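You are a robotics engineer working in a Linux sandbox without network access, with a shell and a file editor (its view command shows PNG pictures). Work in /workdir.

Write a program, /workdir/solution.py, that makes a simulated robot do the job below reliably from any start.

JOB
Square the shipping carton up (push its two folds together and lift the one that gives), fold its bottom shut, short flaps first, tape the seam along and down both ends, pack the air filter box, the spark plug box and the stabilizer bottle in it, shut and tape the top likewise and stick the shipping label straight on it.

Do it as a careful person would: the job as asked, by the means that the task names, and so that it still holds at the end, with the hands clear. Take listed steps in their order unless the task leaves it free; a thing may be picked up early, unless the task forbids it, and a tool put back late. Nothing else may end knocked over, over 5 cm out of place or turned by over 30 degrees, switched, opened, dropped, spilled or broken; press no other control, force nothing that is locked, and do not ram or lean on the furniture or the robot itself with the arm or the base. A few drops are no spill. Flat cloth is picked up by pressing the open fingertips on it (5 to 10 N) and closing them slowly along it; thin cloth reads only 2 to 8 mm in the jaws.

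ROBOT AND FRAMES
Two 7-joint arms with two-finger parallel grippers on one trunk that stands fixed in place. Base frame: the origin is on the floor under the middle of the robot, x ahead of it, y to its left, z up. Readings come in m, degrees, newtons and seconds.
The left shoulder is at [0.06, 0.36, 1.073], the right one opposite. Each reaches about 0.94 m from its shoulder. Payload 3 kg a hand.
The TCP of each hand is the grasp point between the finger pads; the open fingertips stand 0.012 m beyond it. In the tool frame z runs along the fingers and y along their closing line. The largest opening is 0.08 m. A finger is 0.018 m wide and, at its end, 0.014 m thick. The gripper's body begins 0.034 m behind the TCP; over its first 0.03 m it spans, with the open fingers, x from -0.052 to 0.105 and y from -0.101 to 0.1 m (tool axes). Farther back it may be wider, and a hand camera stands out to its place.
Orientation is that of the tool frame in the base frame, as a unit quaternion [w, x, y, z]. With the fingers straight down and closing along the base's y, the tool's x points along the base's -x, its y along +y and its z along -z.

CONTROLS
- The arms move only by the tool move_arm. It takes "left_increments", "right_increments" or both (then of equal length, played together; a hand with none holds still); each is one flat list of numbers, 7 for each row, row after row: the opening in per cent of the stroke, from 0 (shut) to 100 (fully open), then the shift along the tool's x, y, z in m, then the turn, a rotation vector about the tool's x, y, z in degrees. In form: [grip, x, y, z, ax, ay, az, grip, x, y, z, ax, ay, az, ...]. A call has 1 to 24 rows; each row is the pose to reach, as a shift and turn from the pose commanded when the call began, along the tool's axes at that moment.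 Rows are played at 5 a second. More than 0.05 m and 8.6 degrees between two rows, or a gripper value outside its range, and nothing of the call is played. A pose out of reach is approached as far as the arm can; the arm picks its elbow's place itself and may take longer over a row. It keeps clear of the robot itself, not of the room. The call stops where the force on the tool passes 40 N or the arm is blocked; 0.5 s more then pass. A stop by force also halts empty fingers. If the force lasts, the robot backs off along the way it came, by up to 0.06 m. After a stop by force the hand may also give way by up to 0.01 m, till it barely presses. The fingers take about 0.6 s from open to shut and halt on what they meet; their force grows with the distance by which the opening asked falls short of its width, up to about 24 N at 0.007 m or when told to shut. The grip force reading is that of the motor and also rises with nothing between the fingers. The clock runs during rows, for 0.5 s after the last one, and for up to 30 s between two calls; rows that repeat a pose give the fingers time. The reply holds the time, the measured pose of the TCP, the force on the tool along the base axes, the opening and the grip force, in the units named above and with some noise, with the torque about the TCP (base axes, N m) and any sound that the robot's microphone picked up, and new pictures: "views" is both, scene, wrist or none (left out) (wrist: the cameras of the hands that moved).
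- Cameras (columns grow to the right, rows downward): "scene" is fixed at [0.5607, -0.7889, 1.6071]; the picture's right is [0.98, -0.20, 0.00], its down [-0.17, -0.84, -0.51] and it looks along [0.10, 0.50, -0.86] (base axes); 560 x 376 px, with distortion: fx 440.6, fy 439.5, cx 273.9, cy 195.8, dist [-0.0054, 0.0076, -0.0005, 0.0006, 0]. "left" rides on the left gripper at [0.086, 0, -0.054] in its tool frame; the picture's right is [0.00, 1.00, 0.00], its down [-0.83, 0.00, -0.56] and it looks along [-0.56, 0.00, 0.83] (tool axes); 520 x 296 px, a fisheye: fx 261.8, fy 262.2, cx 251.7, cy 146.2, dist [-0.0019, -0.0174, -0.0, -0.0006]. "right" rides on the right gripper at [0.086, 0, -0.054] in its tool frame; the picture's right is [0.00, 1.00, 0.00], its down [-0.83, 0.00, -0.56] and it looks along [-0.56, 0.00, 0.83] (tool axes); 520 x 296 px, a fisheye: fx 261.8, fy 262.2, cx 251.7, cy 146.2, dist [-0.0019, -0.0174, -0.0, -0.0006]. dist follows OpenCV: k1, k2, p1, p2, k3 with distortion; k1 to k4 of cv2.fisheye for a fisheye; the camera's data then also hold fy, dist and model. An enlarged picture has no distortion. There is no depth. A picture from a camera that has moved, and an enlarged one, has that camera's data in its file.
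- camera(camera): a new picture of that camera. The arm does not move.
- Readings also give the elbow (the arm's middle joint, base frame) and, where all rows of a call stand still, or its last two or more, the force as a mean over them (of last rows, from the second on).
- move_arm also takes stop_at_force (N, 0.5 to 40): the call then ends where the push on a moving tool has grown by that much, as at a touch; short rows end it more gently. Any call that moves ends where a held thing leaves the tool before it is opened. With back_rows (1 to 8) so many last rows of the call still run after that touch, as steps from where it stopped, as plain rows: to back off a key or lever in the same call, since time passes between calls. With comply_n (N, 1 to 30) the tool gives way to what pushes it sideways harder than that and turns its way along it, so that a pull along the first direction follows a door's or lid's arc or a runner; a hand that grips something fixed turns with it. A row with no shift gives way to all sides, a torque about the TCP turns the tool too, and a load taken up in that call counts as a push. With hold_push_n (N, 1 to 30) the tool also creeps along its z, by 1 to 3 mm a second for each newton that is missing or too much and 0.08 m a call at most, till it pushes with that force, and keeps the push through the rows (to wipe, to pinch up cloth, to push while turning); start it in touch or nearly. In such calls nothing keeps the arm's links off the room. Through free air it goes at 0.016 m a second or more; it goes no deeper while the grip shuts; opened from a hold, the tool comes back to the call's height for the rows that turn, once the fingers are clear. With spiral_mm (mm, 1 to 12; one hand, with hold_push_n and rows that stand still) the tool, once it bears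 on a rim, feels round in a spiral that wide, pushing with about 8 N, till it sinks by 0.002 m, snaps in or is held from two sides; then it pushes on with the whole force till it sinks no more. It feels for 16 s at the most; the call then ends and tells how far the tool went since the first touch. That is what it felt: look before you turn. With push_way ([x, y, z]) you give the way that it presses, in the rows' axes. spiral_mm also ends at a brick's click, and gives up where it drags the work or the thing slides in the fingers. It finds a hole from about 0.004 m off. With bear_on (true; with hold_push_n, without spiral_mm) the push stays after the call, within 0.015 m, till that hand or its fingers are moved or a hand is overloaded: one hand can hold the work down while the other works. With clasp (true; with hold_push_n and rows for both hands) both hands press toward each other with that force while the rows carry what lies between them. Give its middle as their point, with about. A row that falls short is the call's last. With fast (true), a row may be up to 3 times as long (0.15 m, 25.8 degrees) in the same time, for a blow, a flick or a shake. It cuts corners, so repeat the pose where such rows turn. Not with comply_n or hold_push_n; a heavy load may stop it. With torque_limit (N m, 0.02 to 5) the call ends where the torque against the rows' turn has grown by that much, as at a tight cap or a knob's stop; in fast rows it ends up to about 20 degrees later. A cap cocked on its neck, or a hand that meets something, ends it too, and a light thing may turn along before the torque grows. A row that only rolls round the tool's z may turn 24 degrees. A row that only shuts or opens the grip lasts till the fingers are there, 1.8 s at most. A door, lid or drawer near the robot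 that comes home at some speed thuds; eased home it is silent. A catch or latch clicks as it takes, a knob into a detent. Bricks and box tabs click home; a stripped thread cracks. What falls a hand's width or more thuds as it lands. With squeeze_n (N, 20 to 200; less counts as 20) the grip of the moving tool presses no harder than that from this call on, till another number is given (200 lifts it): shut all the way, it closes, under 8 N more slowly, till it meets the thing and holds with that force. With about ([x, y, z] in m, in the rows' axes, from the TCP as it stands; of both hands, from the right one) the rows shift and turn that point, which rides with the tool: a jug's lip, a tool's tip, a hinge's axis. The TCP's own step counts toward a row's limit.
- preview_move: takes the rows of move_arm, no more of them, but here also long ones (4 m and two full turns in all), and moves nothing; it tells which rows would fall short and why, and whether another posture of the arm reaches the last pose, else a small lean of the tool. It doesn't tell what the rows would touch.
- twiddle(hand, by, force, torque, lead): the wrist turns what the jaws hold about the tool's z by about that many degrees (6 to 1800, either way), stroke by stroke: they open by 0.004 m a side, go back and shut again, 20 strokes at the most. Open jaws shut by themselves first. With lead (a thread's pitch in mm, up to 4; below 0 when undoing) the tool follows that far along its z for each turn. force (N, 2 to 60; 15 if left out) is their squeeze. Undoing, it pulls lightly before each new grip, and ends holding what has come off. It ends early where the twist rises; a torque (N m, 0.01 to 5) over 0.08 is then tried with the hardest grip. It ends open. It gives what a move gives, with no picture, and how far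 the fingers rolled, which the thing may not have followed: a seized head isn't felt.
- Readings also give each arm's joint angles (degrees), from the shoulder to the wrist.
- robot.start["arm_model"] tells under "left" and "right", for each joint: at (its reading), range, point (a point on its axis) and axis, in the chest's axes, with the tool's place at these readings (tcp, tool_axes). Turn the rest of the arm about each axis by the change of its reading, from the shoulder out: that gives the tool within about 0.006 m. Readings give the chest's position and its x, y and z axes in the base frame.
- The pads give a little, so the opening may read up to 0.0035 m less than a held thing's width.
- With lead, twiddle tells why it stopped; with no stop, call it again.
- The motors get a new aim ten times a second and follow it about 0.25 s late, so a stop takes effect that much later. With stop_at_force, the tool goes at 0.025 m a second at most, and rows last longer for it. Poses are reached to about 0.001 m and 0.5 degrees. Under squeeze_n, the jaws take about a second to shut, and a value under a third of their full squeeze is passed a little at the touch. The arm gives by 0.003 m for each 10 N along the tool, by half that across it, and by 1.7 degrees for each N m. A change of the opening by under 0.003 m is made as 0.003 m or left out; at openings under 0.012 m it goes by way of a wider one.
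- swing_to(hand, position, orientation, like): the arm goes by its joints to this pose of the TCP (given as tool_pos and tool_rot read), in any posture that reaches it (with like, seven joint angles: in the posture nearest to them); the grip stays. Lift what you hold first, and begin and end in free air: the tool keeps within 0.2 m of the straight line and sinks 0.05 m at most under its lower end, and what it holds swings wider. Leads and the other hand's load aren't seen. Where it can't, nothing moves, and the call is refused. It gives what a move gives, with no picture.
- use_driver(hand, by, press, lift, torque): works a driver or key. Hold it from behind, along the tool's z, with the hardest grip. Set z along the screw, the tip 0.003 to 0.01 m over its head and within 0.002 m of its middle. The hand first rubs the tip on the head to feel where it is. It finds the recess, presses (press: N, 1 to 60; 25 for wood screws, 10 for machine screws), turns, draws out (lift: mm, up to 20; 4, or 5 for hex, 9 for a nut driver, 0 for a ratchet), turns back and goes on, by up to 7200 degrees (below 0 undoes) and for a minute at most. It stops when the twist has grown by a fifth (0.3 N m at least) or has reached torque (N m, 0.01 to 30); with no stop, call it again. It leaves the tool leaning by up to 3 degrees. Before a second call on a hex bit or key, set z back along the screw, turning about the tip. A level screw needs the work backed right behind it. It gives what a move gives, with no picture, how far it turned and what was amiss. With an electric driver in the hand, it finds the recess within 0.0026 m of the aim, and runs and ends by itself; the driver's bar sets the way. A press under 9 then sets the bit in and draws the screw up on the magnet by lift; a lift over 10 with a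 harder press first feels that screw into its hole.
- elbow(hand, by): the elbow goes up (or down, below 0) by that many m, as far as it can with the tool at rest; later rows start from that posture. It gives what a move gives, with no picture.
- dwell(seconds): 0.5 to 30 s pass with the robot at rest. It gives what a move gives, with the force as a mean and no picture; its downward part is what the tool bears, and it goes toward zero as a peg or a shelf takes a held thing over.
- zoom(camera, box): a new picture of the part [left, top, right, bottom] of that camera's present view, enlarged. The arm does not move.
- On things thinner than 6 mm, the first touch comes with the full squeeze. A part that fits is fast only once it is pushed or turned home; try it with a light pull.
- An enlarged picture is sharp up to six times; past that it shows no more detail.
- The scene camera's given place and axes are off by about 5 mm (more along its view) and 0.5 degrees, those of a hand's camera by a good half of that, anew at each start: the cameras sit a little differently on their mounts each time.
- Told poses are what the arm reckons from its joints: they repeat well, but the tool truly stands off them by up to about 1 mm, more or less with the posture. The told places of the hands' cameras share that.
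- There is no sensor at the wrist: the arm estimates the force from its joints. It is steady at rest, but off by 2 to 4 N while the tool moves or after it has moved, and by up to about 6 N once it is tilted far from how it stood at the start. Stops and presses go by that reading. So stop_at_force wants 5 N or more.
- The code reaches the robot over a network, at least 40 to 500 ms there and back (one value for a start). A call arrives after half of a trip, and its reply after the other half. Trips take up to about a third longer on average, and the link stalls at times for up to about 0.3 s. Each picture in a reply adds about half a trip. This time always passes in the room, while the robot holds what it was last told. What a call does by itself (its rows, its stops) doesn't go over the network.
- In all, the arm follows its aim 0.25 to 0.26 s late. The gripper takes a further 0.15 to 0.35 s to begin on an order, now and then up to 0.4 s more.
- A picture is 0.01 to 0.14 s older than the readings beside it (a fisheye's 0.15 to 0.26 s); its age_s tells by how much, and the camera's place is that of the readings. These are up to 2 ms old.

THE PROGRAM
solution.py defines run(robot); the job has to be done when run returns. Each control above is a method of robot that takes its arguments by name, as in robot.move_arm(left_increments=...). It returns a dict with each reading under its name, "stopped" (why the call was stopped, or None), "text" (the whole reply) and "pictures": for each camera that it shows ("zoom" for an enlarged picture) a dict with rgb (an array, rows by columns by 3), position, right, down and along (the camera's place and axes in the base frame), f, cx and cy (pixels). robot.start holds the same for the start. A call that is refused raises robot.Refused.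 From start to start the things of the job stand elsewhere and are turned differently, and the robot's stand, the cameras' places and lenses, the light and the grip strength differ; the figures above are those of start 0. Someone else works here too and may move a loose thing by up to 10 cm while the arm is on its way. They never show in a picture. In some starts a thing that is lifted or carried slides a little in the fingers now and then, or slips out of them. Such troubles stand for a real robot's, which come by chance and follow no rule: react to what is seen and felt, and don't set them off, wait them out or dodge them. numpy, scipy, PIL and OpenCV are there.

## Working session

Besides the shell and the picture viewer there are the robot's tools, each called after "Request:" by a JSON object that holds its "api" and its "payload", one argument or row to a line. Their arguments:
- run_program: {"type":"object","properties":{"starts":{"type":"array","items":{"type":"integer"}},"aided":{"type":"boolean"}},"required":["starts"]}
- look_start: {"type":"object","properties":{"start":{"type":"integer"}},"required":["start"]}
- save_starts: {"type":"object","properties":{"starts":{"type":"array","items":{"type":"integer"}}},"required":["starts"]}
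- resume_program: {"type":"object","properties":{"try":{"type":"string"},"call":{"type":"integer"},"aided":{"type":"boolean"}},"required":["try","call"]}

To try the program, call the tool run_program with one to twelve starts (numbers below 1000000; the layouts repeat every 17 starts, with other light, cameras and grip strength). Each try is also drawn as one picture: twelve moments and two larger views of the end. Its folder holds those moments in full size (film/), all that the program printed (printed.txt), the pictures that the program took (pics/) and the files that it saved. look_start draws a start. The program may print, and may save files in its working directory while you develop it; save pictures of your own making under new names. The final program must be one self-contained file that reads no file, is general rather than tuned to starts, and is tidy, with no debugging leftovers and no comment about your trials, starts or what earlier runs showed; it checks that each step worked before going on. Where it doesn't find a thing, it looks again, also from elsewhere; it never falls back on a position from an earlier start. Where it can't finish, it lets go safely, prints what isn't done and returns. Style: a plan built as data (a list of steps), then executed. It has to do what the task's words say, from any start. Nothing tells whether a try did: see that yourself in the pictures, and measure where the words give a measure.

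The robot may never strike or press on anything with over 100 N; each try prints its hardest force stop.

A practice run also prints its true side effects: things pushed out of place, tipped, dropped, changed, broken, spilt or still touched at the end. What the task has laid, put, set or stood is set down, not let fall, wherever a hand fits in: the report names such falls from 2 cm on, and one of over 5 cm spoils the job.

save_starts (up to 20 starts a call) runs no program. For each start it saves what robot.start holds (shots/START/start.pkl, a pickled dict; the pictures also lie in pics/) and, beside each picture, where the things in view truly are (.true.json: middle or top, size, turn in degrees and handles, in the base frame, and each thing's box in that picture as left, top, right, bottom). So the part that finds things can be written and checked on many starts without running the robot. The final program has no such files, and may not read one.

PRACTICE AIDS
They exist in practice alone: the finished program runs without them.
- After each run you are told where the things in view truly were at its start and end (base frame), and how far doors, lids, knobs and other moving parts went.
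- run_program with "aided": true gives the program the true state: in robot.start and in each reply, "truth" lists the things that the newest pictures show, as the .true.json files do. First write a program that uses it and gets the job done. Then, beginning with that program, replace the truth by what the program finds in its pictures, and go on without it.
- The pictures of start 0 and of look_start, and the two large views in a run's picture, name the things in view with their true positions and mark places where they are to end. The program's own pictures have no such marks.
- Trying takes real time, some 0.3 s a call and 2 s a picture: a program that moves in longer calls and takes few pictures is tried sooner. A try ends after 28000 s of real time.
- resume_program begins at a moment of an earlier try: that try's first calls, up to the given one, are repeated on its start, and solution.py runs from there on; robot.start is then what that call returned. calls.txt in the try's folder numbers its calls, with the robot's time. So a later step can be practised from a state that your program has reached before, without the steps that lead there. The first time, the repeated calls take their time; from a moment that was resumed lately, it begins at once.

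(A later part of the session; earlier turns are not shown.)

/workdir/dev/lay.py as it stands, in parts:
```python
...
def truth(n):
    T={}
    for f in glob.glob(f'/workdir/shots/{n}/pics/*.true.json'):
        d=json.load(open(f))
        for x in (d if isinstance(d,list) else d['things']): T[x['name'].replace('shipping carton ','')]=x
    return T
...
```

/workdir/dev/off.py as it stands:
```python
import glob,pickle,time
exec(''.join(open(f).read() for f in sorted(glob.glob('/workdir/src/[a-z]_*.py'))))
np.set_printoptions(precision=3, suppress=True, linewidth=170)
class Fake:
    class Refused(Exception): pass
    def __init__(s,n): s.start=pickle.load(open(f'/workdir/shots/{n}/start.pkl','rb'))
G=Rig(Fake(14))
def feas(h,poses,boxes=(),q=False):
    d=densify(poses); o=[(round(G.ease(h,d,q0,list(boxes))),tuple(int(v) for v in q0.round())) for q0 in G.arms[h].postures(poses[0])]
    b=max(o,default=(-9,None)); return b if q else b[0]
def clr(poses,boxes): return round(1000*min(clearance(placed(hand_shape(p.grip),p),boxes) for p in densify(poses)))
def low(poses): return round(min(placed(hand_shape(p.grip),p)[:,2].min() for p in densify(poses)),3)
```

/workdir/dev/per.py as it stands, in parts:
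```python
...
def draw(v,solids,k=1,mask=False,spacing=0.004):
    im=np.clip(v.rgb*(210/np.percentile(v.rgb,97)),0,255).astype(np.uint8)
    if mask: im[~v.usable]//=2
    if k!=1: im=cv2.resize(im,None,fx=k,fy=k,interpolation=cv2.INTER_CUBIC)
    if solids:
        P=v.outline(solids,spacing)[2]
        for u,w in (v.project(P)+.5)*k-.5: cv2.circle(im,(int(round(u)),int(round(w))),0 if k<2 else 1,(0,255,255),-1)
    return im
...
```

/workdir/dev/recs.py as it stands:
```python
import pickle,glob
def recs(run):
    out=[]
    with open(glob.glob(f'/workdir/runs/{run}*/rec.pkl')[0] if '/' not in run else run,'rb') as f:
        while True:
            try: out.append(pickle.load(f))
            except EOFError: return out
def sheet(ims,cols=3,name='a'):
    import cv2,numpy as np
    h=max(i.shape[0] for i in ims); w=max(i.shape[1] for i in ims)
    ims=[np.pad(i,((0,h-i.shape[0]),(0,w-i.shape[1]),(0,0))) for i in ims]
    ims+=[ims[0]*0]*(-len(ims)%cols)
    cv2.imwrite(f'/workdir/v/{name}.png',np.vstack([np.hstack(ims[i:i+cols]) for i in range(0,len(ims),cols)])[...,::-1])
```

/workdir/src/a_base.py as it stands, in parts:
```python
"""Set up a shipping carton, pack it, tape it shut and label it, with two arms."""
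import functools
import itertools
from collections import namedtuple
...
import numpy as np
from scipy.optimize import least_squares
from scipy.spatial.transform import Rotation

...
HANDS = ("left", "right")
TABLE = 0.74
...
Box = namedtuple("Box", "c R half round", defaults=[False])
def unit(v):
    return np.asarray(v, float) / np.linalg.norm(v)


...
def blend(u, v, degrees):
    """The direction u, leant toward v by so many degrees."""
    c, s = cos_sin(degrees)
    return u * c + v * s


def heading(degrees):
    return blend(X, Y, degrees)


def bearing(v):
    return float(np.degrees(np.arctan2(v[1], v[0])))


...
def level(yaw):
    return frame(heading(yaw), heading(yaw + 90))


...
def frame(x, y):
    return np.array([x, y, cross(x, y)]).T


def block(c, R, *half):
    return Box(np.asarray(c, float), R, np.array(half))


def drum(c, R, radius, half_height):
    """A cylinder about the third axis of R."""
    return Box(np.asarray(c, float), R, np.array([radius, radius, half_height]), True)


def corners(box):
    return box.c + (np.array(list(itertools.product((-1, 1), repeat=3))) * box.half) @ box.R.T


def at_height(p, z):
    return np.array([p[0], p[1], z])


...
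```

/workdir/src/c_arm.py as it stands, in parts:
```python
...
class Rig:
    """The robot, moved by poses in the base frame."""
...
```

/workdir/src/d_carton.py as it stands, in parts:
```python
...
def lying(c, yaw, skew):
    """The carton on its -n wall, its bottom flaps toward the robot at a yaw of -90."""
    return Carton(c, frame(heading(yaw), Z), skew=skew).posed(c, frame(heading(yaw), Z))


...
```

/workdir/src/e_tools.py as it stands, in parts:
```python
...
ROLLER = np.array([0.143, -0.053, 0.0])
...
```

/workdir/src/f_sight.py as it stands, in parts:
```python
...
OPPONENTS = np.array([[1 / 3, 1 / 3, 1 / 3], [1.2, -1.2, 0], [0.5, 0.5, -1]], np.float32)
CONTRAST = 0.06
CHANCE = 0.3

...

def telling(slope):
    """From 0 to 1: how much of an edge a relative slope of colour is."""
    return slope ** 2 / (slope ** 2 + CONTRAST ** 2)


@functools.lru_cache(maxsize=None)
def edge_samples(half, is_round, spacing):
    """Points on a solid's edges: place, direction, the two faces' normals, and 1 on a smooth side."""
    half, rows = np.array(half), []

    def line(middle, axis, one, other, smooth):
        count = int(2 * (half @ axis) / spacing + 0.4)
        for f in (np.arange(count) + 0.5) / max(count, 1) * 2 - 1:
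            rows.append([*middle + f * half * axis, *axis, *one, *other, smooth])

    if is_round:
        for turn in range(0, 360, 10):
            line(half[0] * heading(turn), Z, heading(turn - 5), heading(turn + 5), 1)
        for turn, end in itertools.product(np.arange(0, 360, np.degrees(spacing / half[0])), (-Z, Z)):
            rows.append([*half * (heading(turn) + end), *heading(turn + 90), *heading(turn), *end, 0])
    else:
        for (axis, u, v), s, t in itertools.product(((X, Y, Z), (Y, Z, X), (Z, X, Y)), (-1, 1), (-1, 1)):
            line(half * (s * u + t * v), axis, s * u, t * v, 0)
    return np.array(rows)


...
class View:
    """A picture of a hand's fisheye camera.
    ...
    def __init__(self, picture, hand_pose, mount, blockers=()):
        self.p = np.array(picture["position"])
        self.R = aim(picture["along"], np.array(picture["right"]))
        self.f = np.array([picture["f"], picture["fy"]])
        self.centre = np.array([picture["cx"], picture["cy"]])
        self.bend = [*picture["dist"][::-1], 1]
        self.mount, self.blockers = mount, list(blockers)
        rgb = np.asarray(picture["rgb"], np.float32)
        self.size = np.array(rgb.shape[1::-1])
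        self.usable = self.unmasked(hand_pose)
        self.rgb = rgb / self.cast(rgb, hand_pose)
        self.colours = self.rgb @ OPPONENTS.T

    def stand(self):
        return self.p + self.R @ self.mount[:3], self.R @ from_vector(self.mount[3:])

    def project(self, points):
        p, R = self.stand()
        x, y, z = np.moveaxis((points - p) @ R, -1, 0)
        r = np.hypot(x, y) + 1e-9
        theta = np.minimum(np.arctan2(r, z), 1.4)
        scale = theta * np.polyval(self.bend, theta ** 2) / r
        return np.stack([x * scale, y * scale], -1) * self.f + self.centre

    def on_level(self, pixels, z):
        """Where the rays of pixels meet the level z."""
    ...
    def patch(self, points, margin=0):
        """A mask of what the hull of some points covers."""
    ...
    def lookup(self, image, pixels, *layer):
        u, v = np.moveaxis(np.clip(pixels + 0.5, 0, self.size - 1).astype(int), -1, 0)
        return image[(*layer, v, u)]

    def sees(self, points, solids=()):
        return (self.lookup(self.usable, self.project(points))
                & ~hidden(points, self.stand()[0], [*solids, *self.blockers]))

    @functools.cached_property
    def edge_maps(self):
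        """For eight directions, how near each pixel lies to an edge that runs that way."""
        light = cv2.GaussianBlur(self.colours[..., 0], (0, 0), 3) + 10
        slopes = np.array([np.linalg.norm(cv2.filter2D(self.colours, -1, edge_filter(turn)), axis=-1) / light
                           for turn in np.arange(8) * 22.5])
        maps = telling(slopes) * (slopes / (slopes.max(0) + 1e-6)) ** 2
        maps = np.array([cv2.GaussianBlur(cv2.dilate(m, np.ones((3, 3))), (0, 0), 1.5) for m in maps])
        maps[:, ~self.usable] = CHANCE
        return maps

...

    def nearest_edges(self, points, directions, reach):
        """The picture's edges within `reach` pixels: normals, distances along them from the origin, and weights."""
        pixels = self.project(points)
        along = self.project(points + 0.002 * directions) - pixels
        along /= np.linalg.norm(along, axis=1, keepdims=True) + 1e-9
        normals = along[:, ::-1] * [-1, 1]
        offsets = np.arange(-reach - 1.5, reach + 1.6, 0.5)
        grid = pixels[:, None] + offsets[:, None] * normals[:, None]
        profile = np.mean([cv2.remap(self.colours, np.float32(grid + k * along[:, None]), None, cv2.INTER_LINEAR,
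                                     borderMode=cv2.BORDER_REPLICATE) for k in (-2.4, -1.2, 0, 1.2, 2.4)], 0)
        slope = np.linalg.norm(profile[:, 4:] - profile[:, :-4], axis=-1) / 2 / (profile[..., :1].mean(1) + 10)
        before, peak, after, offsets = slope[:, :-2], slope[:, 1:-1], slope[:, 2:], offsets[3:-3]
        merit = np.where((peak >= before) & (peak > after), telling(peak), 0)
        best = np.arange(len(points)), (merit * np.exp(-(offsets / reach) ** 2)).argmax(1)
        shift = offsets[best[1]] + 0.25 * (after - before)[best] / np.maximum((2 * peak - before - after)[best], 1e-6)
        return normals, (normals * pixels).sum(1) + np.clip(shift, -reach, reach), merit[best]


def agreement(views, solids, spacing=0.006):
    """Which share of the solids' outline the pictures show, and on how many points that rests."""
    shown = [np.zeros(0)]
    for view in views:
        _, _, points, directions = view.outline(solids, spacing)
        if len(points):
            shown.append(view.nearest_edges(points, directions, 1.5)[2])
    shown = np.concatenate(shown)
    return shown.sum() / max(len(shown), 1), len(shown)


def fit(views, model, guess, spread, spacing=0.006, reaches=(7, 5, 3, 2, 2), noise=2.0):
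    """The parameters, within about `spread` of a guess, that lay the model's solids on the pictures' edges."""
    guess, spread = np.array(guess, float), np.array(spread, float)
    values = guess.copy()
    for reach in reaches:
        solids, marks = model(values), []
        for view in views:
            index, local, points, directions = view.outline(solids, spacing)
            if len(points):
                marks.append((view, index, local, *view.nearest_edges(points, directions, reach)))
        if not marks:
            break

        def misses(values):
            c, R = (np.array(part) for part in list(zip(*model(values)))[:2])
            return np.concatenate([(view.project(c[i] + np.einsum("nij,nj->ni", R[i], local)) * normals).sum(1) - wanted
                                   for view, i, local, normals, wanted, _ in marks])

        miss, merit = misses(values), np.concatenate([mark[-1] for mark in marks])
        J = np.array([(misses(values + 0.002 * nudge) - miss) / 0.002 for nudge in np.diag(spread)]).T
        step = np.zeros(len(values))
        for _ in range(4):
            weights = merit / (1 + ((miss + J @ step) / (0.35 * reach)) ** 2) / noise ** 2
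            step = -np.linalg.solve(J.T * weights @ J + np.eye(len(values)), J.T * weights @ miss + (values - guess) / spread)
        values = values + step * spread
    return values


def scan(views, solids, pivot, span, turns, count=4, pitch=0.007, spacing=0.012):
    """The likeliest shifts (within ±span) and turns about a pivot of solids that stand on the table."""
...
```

View /workdir/v/a.png

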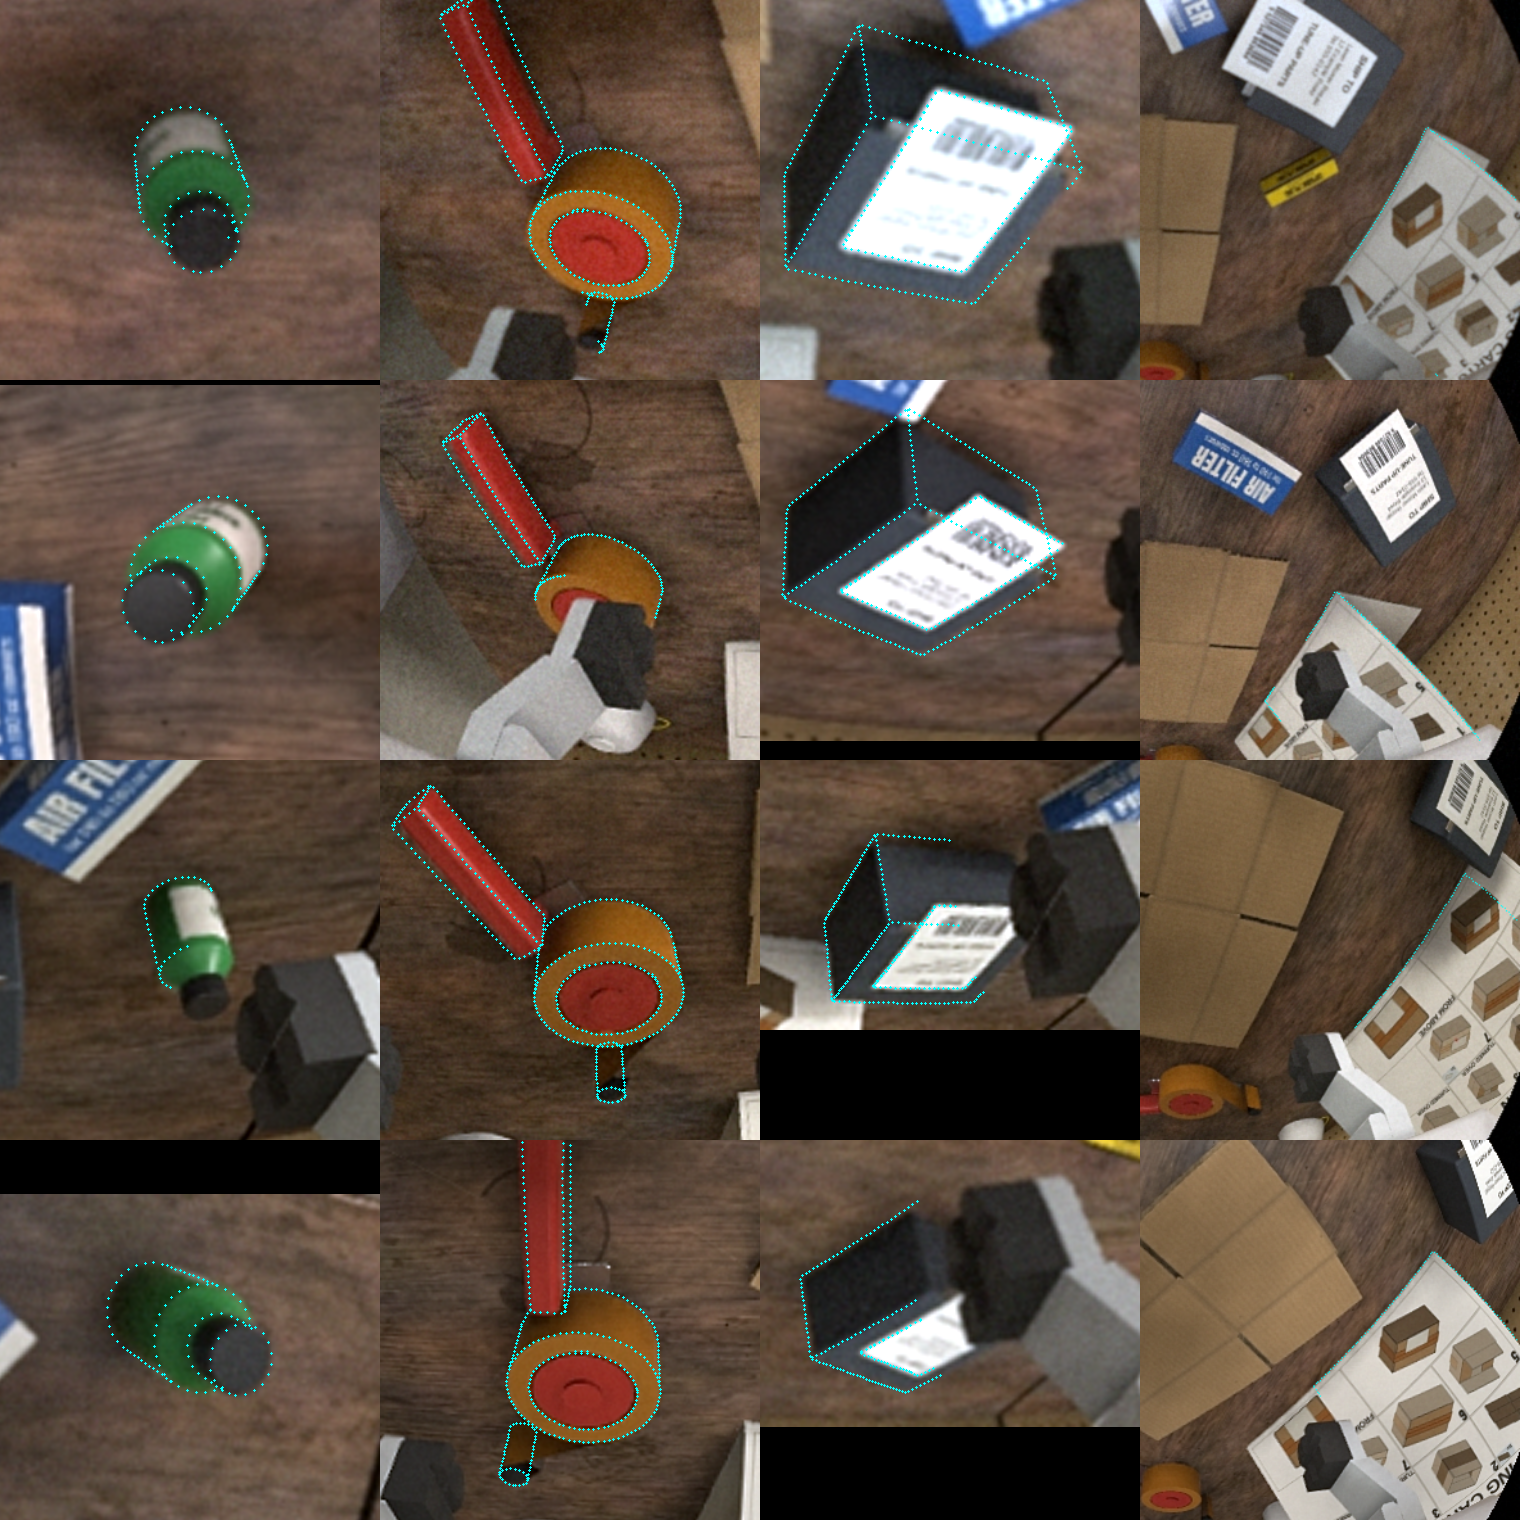

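```bash
cd /workdir && python3 - <<'E'
s=open('src/f_sight.py').read()
s=s.replace('import functools','import functools')
a=s.index('def telling'); b=s.index('@functools.lru_cache')
s=s[:a]+'''def telling(slope, usual):
    """From 0 to 1: how far a slope of colour stands out from the usual one."""
    return slope ** 2 / (slope ** 2 + usual ** 2)


'''+s[b:]
s=s.replace('CONTRAST = 0.06\n','')
s=s.replace('''            line(half[0] * heading(turn), Z, heading(turn - 5), heading(turn + 5), 1)''','''            line(half * heading(turn), Z, heading(turn - 5) / half, heading(turn + 5) / half, 1)''')
s=s.replace('''*heading(turn + 90), *heading(turn), *end, 0])''','''*unit(half * heading(turn + 90)), *heading(turn) / half, *end, 0])''')
s=s.replace('''        self.colours = self.rgb @ OPPONENTS.T
''','''        self.colours = self.rgb @ OPPONENTS.T
        self.edge_maps = self.map_edges()

    def behind(self, solids):
        view = copy.copy(self)
        view.blockers = self.blockers + list(solids)
        return view
''')
s=s.replace('''    @functools.cached_property
    def edge_maps(self):''','''    def map_edges(self):''')
s=s.replace("maps = telling(slopes) *","maps = telling(slopes, 0.02 + 2 * np.median(slopes)) *")
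a=s.index('    def nearest_edges'); b=s.index('def agreement')
s=s[:a]+'''    def nearest_edges(self, points, directions, spacing, reach):
        """The picture's edges within `reach` pixels: normals, distances along them from the origin, and weights."""
        pixels = self.project(points)
        along = self.project(points + spacing * directions) - pixels
        normals = along[:, ::-1] * [-1, 1] / (np.linalg.norm(along, axis=1, keepdims=True) + 1e-9)
        offsets = np.arange(-10.5, 10.6, 0.5)
        grid = pixels[:, None] + offsets[:, None] * normals[:, None]
        profile = np.mean([cv2.remap(self.colours, np.float32(grid + k * along[:, None]), None, cv2.INTER_LINEAR,
                                     borderMode=cv2.BORDER_REPLICATE) for k in np.linspace(-0.9, 0.9, 7)], 0)
        slope = np.linalg.norm(profile[:, 4:] - profile[:, :-4], axis=-1) / 2 / (profile[..., :1].mean(1) + 10)
        before, peak, after, offsets = slope[:, :-2], slope[:, 1:-1], slope[:, 2:], offsets[3:-3]
        usual = 0.012 + 2.5 * np.percentile(peak, 40, axis=1, keepdims=True)
        merit = telling(peak, usual) * (peak >= before) * (peak > after) * (np.abs(offsets) <= reach)
        best = np.arange(len(points)), (merit * np.exp(-(offsets / reach) ** 2)).argmax(1)
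        shift = 0.25 * (after - before)[best] / np.maximum((2 * peak - before - after)[best], 1e-6)
        return normals, (normals * pixels).sum(1) + offsets[best[1]] + np.clip(shift, -0.5, 0.5), merit[best]

    def painted(self, paint):
        """The pixels that have a colour."""
        r, g, b = np.moveaxis(cv2.GaussianBlur(self.rgb, (0, 0), 0.8) / np.median(self.colours[..., 0]) + 0.03, -1, 0)
        return paint(r, g, b) & self.usable

    def spots(self, paint, z):
        """Where blobs of a colour lie, if they lie at the height z."""
        mask = cv2.morphologyEx(np.uint8(self.painted(paint)), cv2.MORPH_CLOSE, np.ones((5, 5)))
        _, _, stats, middles = cv2.connectedComponentsWithStats(mask)
        return list(self.on_level(middles[1:][stats[1:, cv2.CC_STAT_AREA] > 40], z))

    def stands_out(self, solids, paint):
        """How much more of a colour there is on the solids than just round them, and on how many pixels."""
        inside = np.any([self.patch(skin(solid), -1) for solid in solids], 0) & self.usable
        ring = np.any([self.patch(skin(solid), 6) & ~self.patch(skin(solid), 1) for solid in solids], 0) & ~inside
        mask = self.painted(paint)
        return mask[inside].sum() / (inside.sum() + 20) - mask[ring].sum() / ((ring & self.usable).sum() + 20), inside.sum()


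'''+s[b:]
s=s.replace("view.nearest_edges(points, directions, 1.5)","view.nearest_edges(points, directions, spacing, 1.5)").replace("view.nearest_edges(points, directions, reach)","view.nearest_edges(points, directions, spacing, reach)")
open('src/f_sight.py','w').write(s)
s=open('src/a_base.py').read()
s=s.replace('import functools\n','import copy\nimport functools\n').replace('from scipy.optimize import least_squares\n','')
a=s.index('def corners'); b=s.index('def at_height')
s=s[:a]+'''def skin(box):
    """The corners of a box, or points round the rims of a cylinder."""
    rim = [heading(turn) for turn in range(0, 360, 30)] if box.round else [X + Y, X - Y, Y - X, -X - Y]
    return box.c + (np.vstack([rim - Z, rim + Z]) * box.half) @ box.R.T


'''+s[b:]
open('src/a_base.py','w').write(s)
for f in ('src/f_sight.py','src/e_tools.py'):
    s=open(f).read().replace('corners(','skin('); open(f,'w').write(s)
E
cat > src/g_things.py <<'E'


# ---------------------------------------------------------------- the things on the table

UPRIGHT = np.eye(3)
ON_EDGE, ON_END = frame(X, Z), frame(Z, Y)
AIR_FILTER, SPARK_PLUG, BOTTLE = GOODS = "air filter box", "spark plug box", "stabilizer bottle"
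GUN, FEEDER, LABEL, LEAFLET = "tape gun", "label feeder", "shipping label", "leaflet"
LEAFLET_SLOPE = blend(X, Z, 62)

# solids, of which the first `painted` have the colour; stances as (axes, height); yaws to try
Kind = namedtuple("Kind", "solids painted paint stances yaws")


def white(r, g, b):
    return (b > 1.3) & (b > 0.78 * r)


KINDS = {
    AIR_FILTER: Kind([block(0 * X, UPRIGHT, 0.0575, 0.027, 0.016)], 1, lambda r, g, b: b > 1.7 * r,
                     [(UPRIGHT, 0.016), (ON_EDGE, 0.027), (ON_END, 0.0575)], (0, 45, 90, 135)),
    SPARK_PLUG: Kind([block(0 * X, UPRIGHT, 0.045, 0.013, 0.013)], 1, lambda r, g, b: (b < 0.42 * g) & (g > 0.72 * r),
                     [(UPRIGHT, 0.013), (ON_END, 0.045)], (0, 45, 90, 135)),
    BOTTLE: Kind([drum(-0.015 * Z, UPRIGHT, 0.021, 0.0245), drum(0.032 * Z, UPRIGHT, 0.0125, 0.0075)], 1,
                 lambda r, g, b: (g > 1.3 * r) & (g > 1.2 * b),
                 [(UPRIGHT, 0.0395), (ON_END, 0.021)], range(0, 360, 45)),
    GUN: Kind([Box(np.array([-0.09, -0.0155, 0]), frame(Y, Z), np.array([0.012, 0.018, 0.063]), True),
               drum([0.036, 0.01, 0.0245], UPRIGHT, 0.038, 0.0005), drum([0.036, 0.01, -0.001], UPRIGHT, 0.0535, 0.025),
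               drum(ROLLER, UPRIGHT, 0.0123, 0.026)], 2, lambda r, g, b: (r > 2.1 * g) & (r > 2 * b) & (b > 0.6 * g),
              [(UPRIGHT, 0.029)], (-45, 0, 45)),
    FEEDER: Kind([block(0 * X, UPRIGHT, 0.057, 0.038, 0.0002), block([0.026, 0, -0.038], UPRIGHT, 0.059, 0.06, 0.037)],
                 1, white, [(UPRIGHT, 0.075)], (-45, 0, 45)),
    LABEL: Kind([block(0 * X, UPRIGHT, 0.057, 0.038, 0.0002)], 1, white, [(UPRIGHT, 0)], (0, 45, 90, 135)),
    LEAFLET: Kind([block(0 * X, frame(LEAFLET_SLOPE, Y), 0.1485, 0.21, 0.0005)], 1, white,
                  [(UPRIGHT, 0.1485 * LEAFLET_SLOPE[2])], (0,))}


class Thing:
    """A rigid thing of a known kind, with its middle c and its axes M."""

    def __init__(self, name, c, M):
        self.name, self.c, self.M = name, np.array(c, float), M
        self.kind = KINDS[name]

    def moved(self, dx, dy, turn):
        return Thing(self.name, self.c + [dx, dy, 0], level(turn) @ self.M)

    def solids(self):
        return [s._replace(c=self.c + self.M @ s.c, R=self.M @ s.R) for s in self.kind.solids]

    def skin(self):
        return np.vstack([skin(solid) for solid in self.solids()])

    def likeness(self, views):
        """How well the pictures bear the thing out, by its outline and its colour: about 1.4 at best."""
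        solids = self.solids()
        share, count = agreement(views, solids, 0.004)
        contrast, pixels = np.array([view.stands_out(solids[:self.kind.painted], self.kind.paint) for view in views]).T
        return share * count / (count + 10) + contrast @ np.sqrt(pixels) / (np.sqrt(pixels).sum() + 1e-9)


def snapped(views, thing, spacing=0.004):
    """The thing shifted and turned a little, till it lies on the pictures' edges."""
    return thing.moved(*fit(views, lambda v: thing.moved(*v).solids(), [0, 0, 0], [0.01, 0.01, 6], spacing))


def find(name, views, places, span, base=TABLE):
    """The best match for a thing near any of the places, and its likeness."""
    kind, matches = KINDS[name], [(0, None)]
    size = np.ptp(Thing(name, 0 * X, UPRIGHT).skin(), axis=0).max()
    turns = np.linspace(-22.5, 22.5, int(size / 0.016) + 2)
    for place in places:
        near = [view for view in views if view.sees(place + 0.02 * np.array([X, -X, Y, -Y])).sum() > 1]
        near = sorted(near, key=lambda view: np.linalg.norm(view.p - place))[:3]
        for (M, height), yaw in itertools.product(kind.stances if near else (), kind.yaws):
            thing = Thing(name, at_height(place, base + height), level(yaw) @ M)
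            if name == BOTTLE and M is UPRIGHT and yaw:
                continue
            for shift in scan(near, thing.solids(), thing.c, span, turns, 1 + (size > 0.2), 0.005, size / 20):
                match = snapped(near, thing.moved(*shift))
                matches.append((match.likeness(near), match))
    return max(matches, key=lambda match: match[0])


def coloured_places(name, views, within):
    """The places that pass a test and show a thing's colour."""
    kind, places = KINDS[name], []
    for view in views:
        for spot in view.spots(kind.paint, TABLE + kind.stances[0][1]):
            if within(spot) and all(np.linalg.norm(spot - place) > 0.03 for place in places):
                places.append(spot)
    return places


def table_front(views):
    """The x at which the grey floor gives way to the brown table."""
    xs = np.arange(0.4, 0.7, 0.004)
    grid = np.array(list(itertools.product(xs, np.arange(-0.7, 0.2, 0.01), [TABLE])))
    blue, seen = np.zeros((2, len(xs)))
    for view in views:
        rgb, sees = view.lookup(view.rgb, view.project(grid)) + 1, view.sees(grid)
        blue += (sees * np.clip(rgb[:, 2] / rgb[:, 0], 0.6, 0.9)).reshape(len(xs), -1).sum(1)
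        seen += sees.reshape(len(xs), -1).sum(1)
    fall = np.correlate((blue + 0.75) / (seen + 1), [1] * 5 + [-1] * 5, "valid")
    return xs[fall.argmax() + 5]
E
cat > /tmp/t.py <<'E'
exec(open('/workdir/dev/per.py').read())
from lay import truth
ims=[]; OUT={}
for n in range(17):
    s=Fake(n).start; g=Rig(Fake(n)); T=truth(n); t=time.time()
    V=[View(s['pictures'][h],g.told[h],np.zeros(6)) for h in HANDS]
    K=lying([0.72,-0.33,0],-90,2)
    c=scan(V,K.solids(),K.c,(0.15,0.22),np.arange(-50,51,2.5),count=3)
    c=[snapped(V,K.moved(*x),0.008) for x in c]; a=[agreement(V,k.solids(),0.008)[0] for k in c]; K=c[int(np.argmax(a))]
    o=f"{n:2d} flat {np.round(a,2)} front {table_front(V):.3f}"; S=K.solids(); D={'flat':(K.c,K.yaw),'front':table_front(V)}
    ok=lambda p: 0.5<p[0]<1.05 and -0.95<p[1]<0.33
    for name in (*GOODS,GUN,FEEDER,LEAFLET):
        pl=coloured_places(name,V,ok) if name!=LEAFLET else [np.array([1.05,-0.3,0.78])]
        sc,th=find(name,V,pl,{GUN:0.11,LEAFLET:(0.12,0.2)}.get(name,0.03))
        o+=f" | {name[:3]} {len(pl)} {sc:.2f}"
        if th is None: continue
        S+=th.solids(); D[name]=(th.c,th.M)
        t_=T.get({FEEDER:LABEL}.get(name,name))
        if t_: o+=f" e{np.linalg.norm(th.c-t_['centre'])*1000:.0f}"
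        else: o+=f" {th.c[0]:.2f},{th.c[1]:.2f},{bearing(th.M[:,0]):.0f}"
    print(o,f'{time.time()-t:.0f}s',flush=True); ims.append(draw(V[1],S)); OUT[n]=D
pickle.dump(OUT,open('/workdir/dev/layouts.pkl','wb')); sheet(ims[:15])
E
python3 /tmp/t.py
```

```text
 0 flat [0.63 0.35 0.35] front 0.452 | air 3 0.95 e2 | spa 2 1.34 e4 | sta 2 0.73 e2 | tap 2 1.46 0.76,-0.69,14 | lab 9 1.30 e3 | lea 1 1.59 1.06,-0.28,6 7s
 1 flat [0.62 0.41 0.62] front 0.532 | air 1 1.02 e4 | spa 4 1.32 e3 | sta 1 1.36 e2 | tap 2 1.66 0.79,-0.64,10 | lab 7 1.53 e4 | lea 1 1.30 1.04,-0.31,1 6s
 2 flat [0.61 0.47 0.4 ] front 0.524 | air 3 1.10 e6 | spa 3 1.46 e6 | sta 1 1.04 e7 | tap 2 1.64 0.74,-0.56,16 | lab 4 1.57 e8 | lea 1 1.53 1.05,-0.29,1 6s
 3 flat [0.72 0.41 0.4 ] front 0.580 | air 4 1.14 e1 | spa 5 1.54 e3 | sta 5 1.07 e2 | tap 2 1.65 0.80,-0.61,10 | lab 8 1.55 e4 | lea 1 1.53 1.11,-0.26,-0 8s
 4 flat [0.71 0.34 0.34] front 0.444 | air 1 1.20 e3 | spa 1 1.35 e2 | sta 2 1.12 e1 | tap 2 1.60 0.83,-0.77,16 | lab 9 1.63 e4 | lea 1 1.54 1.00,-0.44,7 6s
 5 flat [0.7  0.36 0.42] front 0.528 | air 1 1.28 e2 | spa 3 1.49 e2 | sta 5 1.12 e6 | tap 2 1.60 0.86,-0.67,12 | lab 9 1.59 e4 | lea 1 1.56 1.02,-0.29,7 7s
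 6 flat [0.74 0.49 0.67] front 0.524 | air 2 1.10 e1 | spa 1 1.42 e1 | sta 1 1.21 e2 | tap 2 1.63 0.74,-0.60,10 | lab 4 1.50 e1 | lea 1 1.44 1.05,-0.26,-0 6s
 7 flat [0.72 0.41 0.44] front 0.532 | air 2 1.02 e5 | spa 1 1.43 e3 | sta 1 1.14 e5 | tap 2 1.63 0.73,-0.66,7 | lab 5 1.65 e3 | lea 1 1.59 1.02,-0.42,7 6s
 8 flat [0.65 0.41 0.46] front 0.576 | air 1 0.90 e6 | spa 4 1.52 e7 | sta 6 0.92 e3 | tap 3 1.66 0.78,-0.57,32 | lab 9 1.44 e11 | lea 1 1.61 1.09,-0.17,1 9s
 9 flat [0.65 0.32 0.35] front 0.456 | air 1 1.10 e5 | spa 5 1.24 e8 | sta 2 1.06 e6 | tap 3 1.47 0.87,-0.65,1 | lab 7 1.52 e5 | lea 1 1.61 1.12,-0.35,4 7s
10 flat [0.68 0.45 0.68] front 0.592 | air 1 1.12 e5 | spa 1 1.54 e4 | sta 2 1.04 e4 | tap 2 1.64 0.74,-0.70,10 | lab 7 1.55 e4 | lea 1 1.66 1.05,-0.35,-0 5s
11 flat [0.73 0.33 0.42] front 0.572 | air 2 1.09 e1 | spa 3 1.45 e0 | sta 3 1.14 e1 | tap 1 0.54 0.75,-0.66,-48 | lab 8 1.62 e1 | lea 1 1.43 1.03,-0.26,-19 6s
12 flat [0.66 0.34 0.29] front 0.476 | air 1 1.07 e6 | spa 2 1.18 e5 | sta 3 0.97 e5 | tap 2 1.64 0.78,-0.65,22 | lab 7 1.58 e6 | lea 1 1.36 1.04,-0.28,15 6s
13 flat [0.75 0.58 0.4 ] front 0.524 | air 1 1.28 e1 | spa 3 1.58 e3 | sta 2 1.34 e1 | tap 2 1.67 0.76,-0.61,-4 | lab 6 1.53 e2 | lea 1 1.66 0.99,-0.27,-10 6s
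14 flat [0.67 0.38 0.38] front 0.524 | air 1 1.16 e6 | spa 1 1.39 e8 | sta 1 1.39 e4 | tap 2 1.61 0.79,-0.52,2 | lab 6 1.57 e6 | lea 1 1.51 1.07,-0.23,-4 5s
15 flat [0.66 0.37 0.34] front 0.528 | air 3 0.58 e16 | spa 1 1.43 e2 | sta 1 1.16 e1 | tap 2 1.62 0.77,-0.63,21 | lab 6 1.56 e3 | lea 1 1.46 1.05,-0.30,-0 7s
16 flat [0.73 0.41 0.4 ] front 0.524 | air 5 1.02 e2 | spa 3 1.52 e4 | sta 1 1.21 e1 | tap 2 1.65 0.74,-0.65,10 | lab 9 1.58 e1 | lea 1 1.62 1.05,-0.31,-0 8s
```

```bash
cd /workdir
cat > /tmp/t2.py <<'E'
exec(open('/workdir/dev/per.py').read())
L=pickle.load(open('/workdir/dev/layouts.pkl','rb')); ims=[]; o=[]
for n in range(17):
    s=Fake(n).start; g=Rig(Fake(n)); D=L[n]; K=lying(*D['flat'],2)
    V=[View(s['pictures'][h],g.told[h],np.zeros(6)).behind(K.solids()) for h in HANDS]
    e=block([0.54,-0.25,TABLE],UPRIGHT,.0002,.45,.0002)
    c=scan(V,[e],e.c,(0.1,0),np.arange(-5,5.1,.5),count=2,pitch=.003); o.append((n,round(D['front'],3),[(round(.54+x[0],3),x[2]) for x in c]))
    E=block(e.c+c[0]*[1,1,0],level(c[0][2]),.0002,.45,.0002)
    S=[E]+[s for k in (AIR_FILTER,GUN) for s in Thing(k,*D[k]).solids()]
    if n in(0,4,9,12,11,15): ims.append(draw(V[1],S))
for x in o: print(x[0],x[1],[tuple(map(float,y)) for y in x[2]])
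sheet(ims)
E
python3 /tmp/t2.py
```

```text
0 0.452 [(0.528, -0.5), (0.537, 1.5)]
1 0.532 [(0.528, -0.5), (0.537, 1.5)]
2 0.524 [(0.528, 0.0), (0.528, -2.5)]
3 0.58 [(0.579, 0.0), (0.639, -1.0)]
4 0.444 [(0.525, 0.0), (0.534, -2.0)]
5 0.528 [(0.528, 0.0), (0.63, -1.5)]
6 0.524 [(0.528, -0.5), (0.519, -2.5)]
7 0.532 [(0.531, -1.0), (0.522, 1.0)]
8 0.576 [(0.576, -0.5), (0.564, 4.5)]
9 0.456 [(0.576, 0.5), (0.576, -2.0)]
10 0.592 [(0.531, 0.5), (0.534, -2.0)]
11 0.572 [(0.579, 0.0), (0.585, -2.5)]
12 0.476 [(0.528, 0.0), (0.498, -5.0)]
13 0.524 [(0.528, -0.5), (0.537, 1.5)]
14 0.524 [(0.522, -0.5), (0.507, -3.5)]
15 0.528 [(0.528, -0.5), (0.555, 5.0)]
16 0.524 [(0.525, 0.0), (0.582, 0.5)]
```

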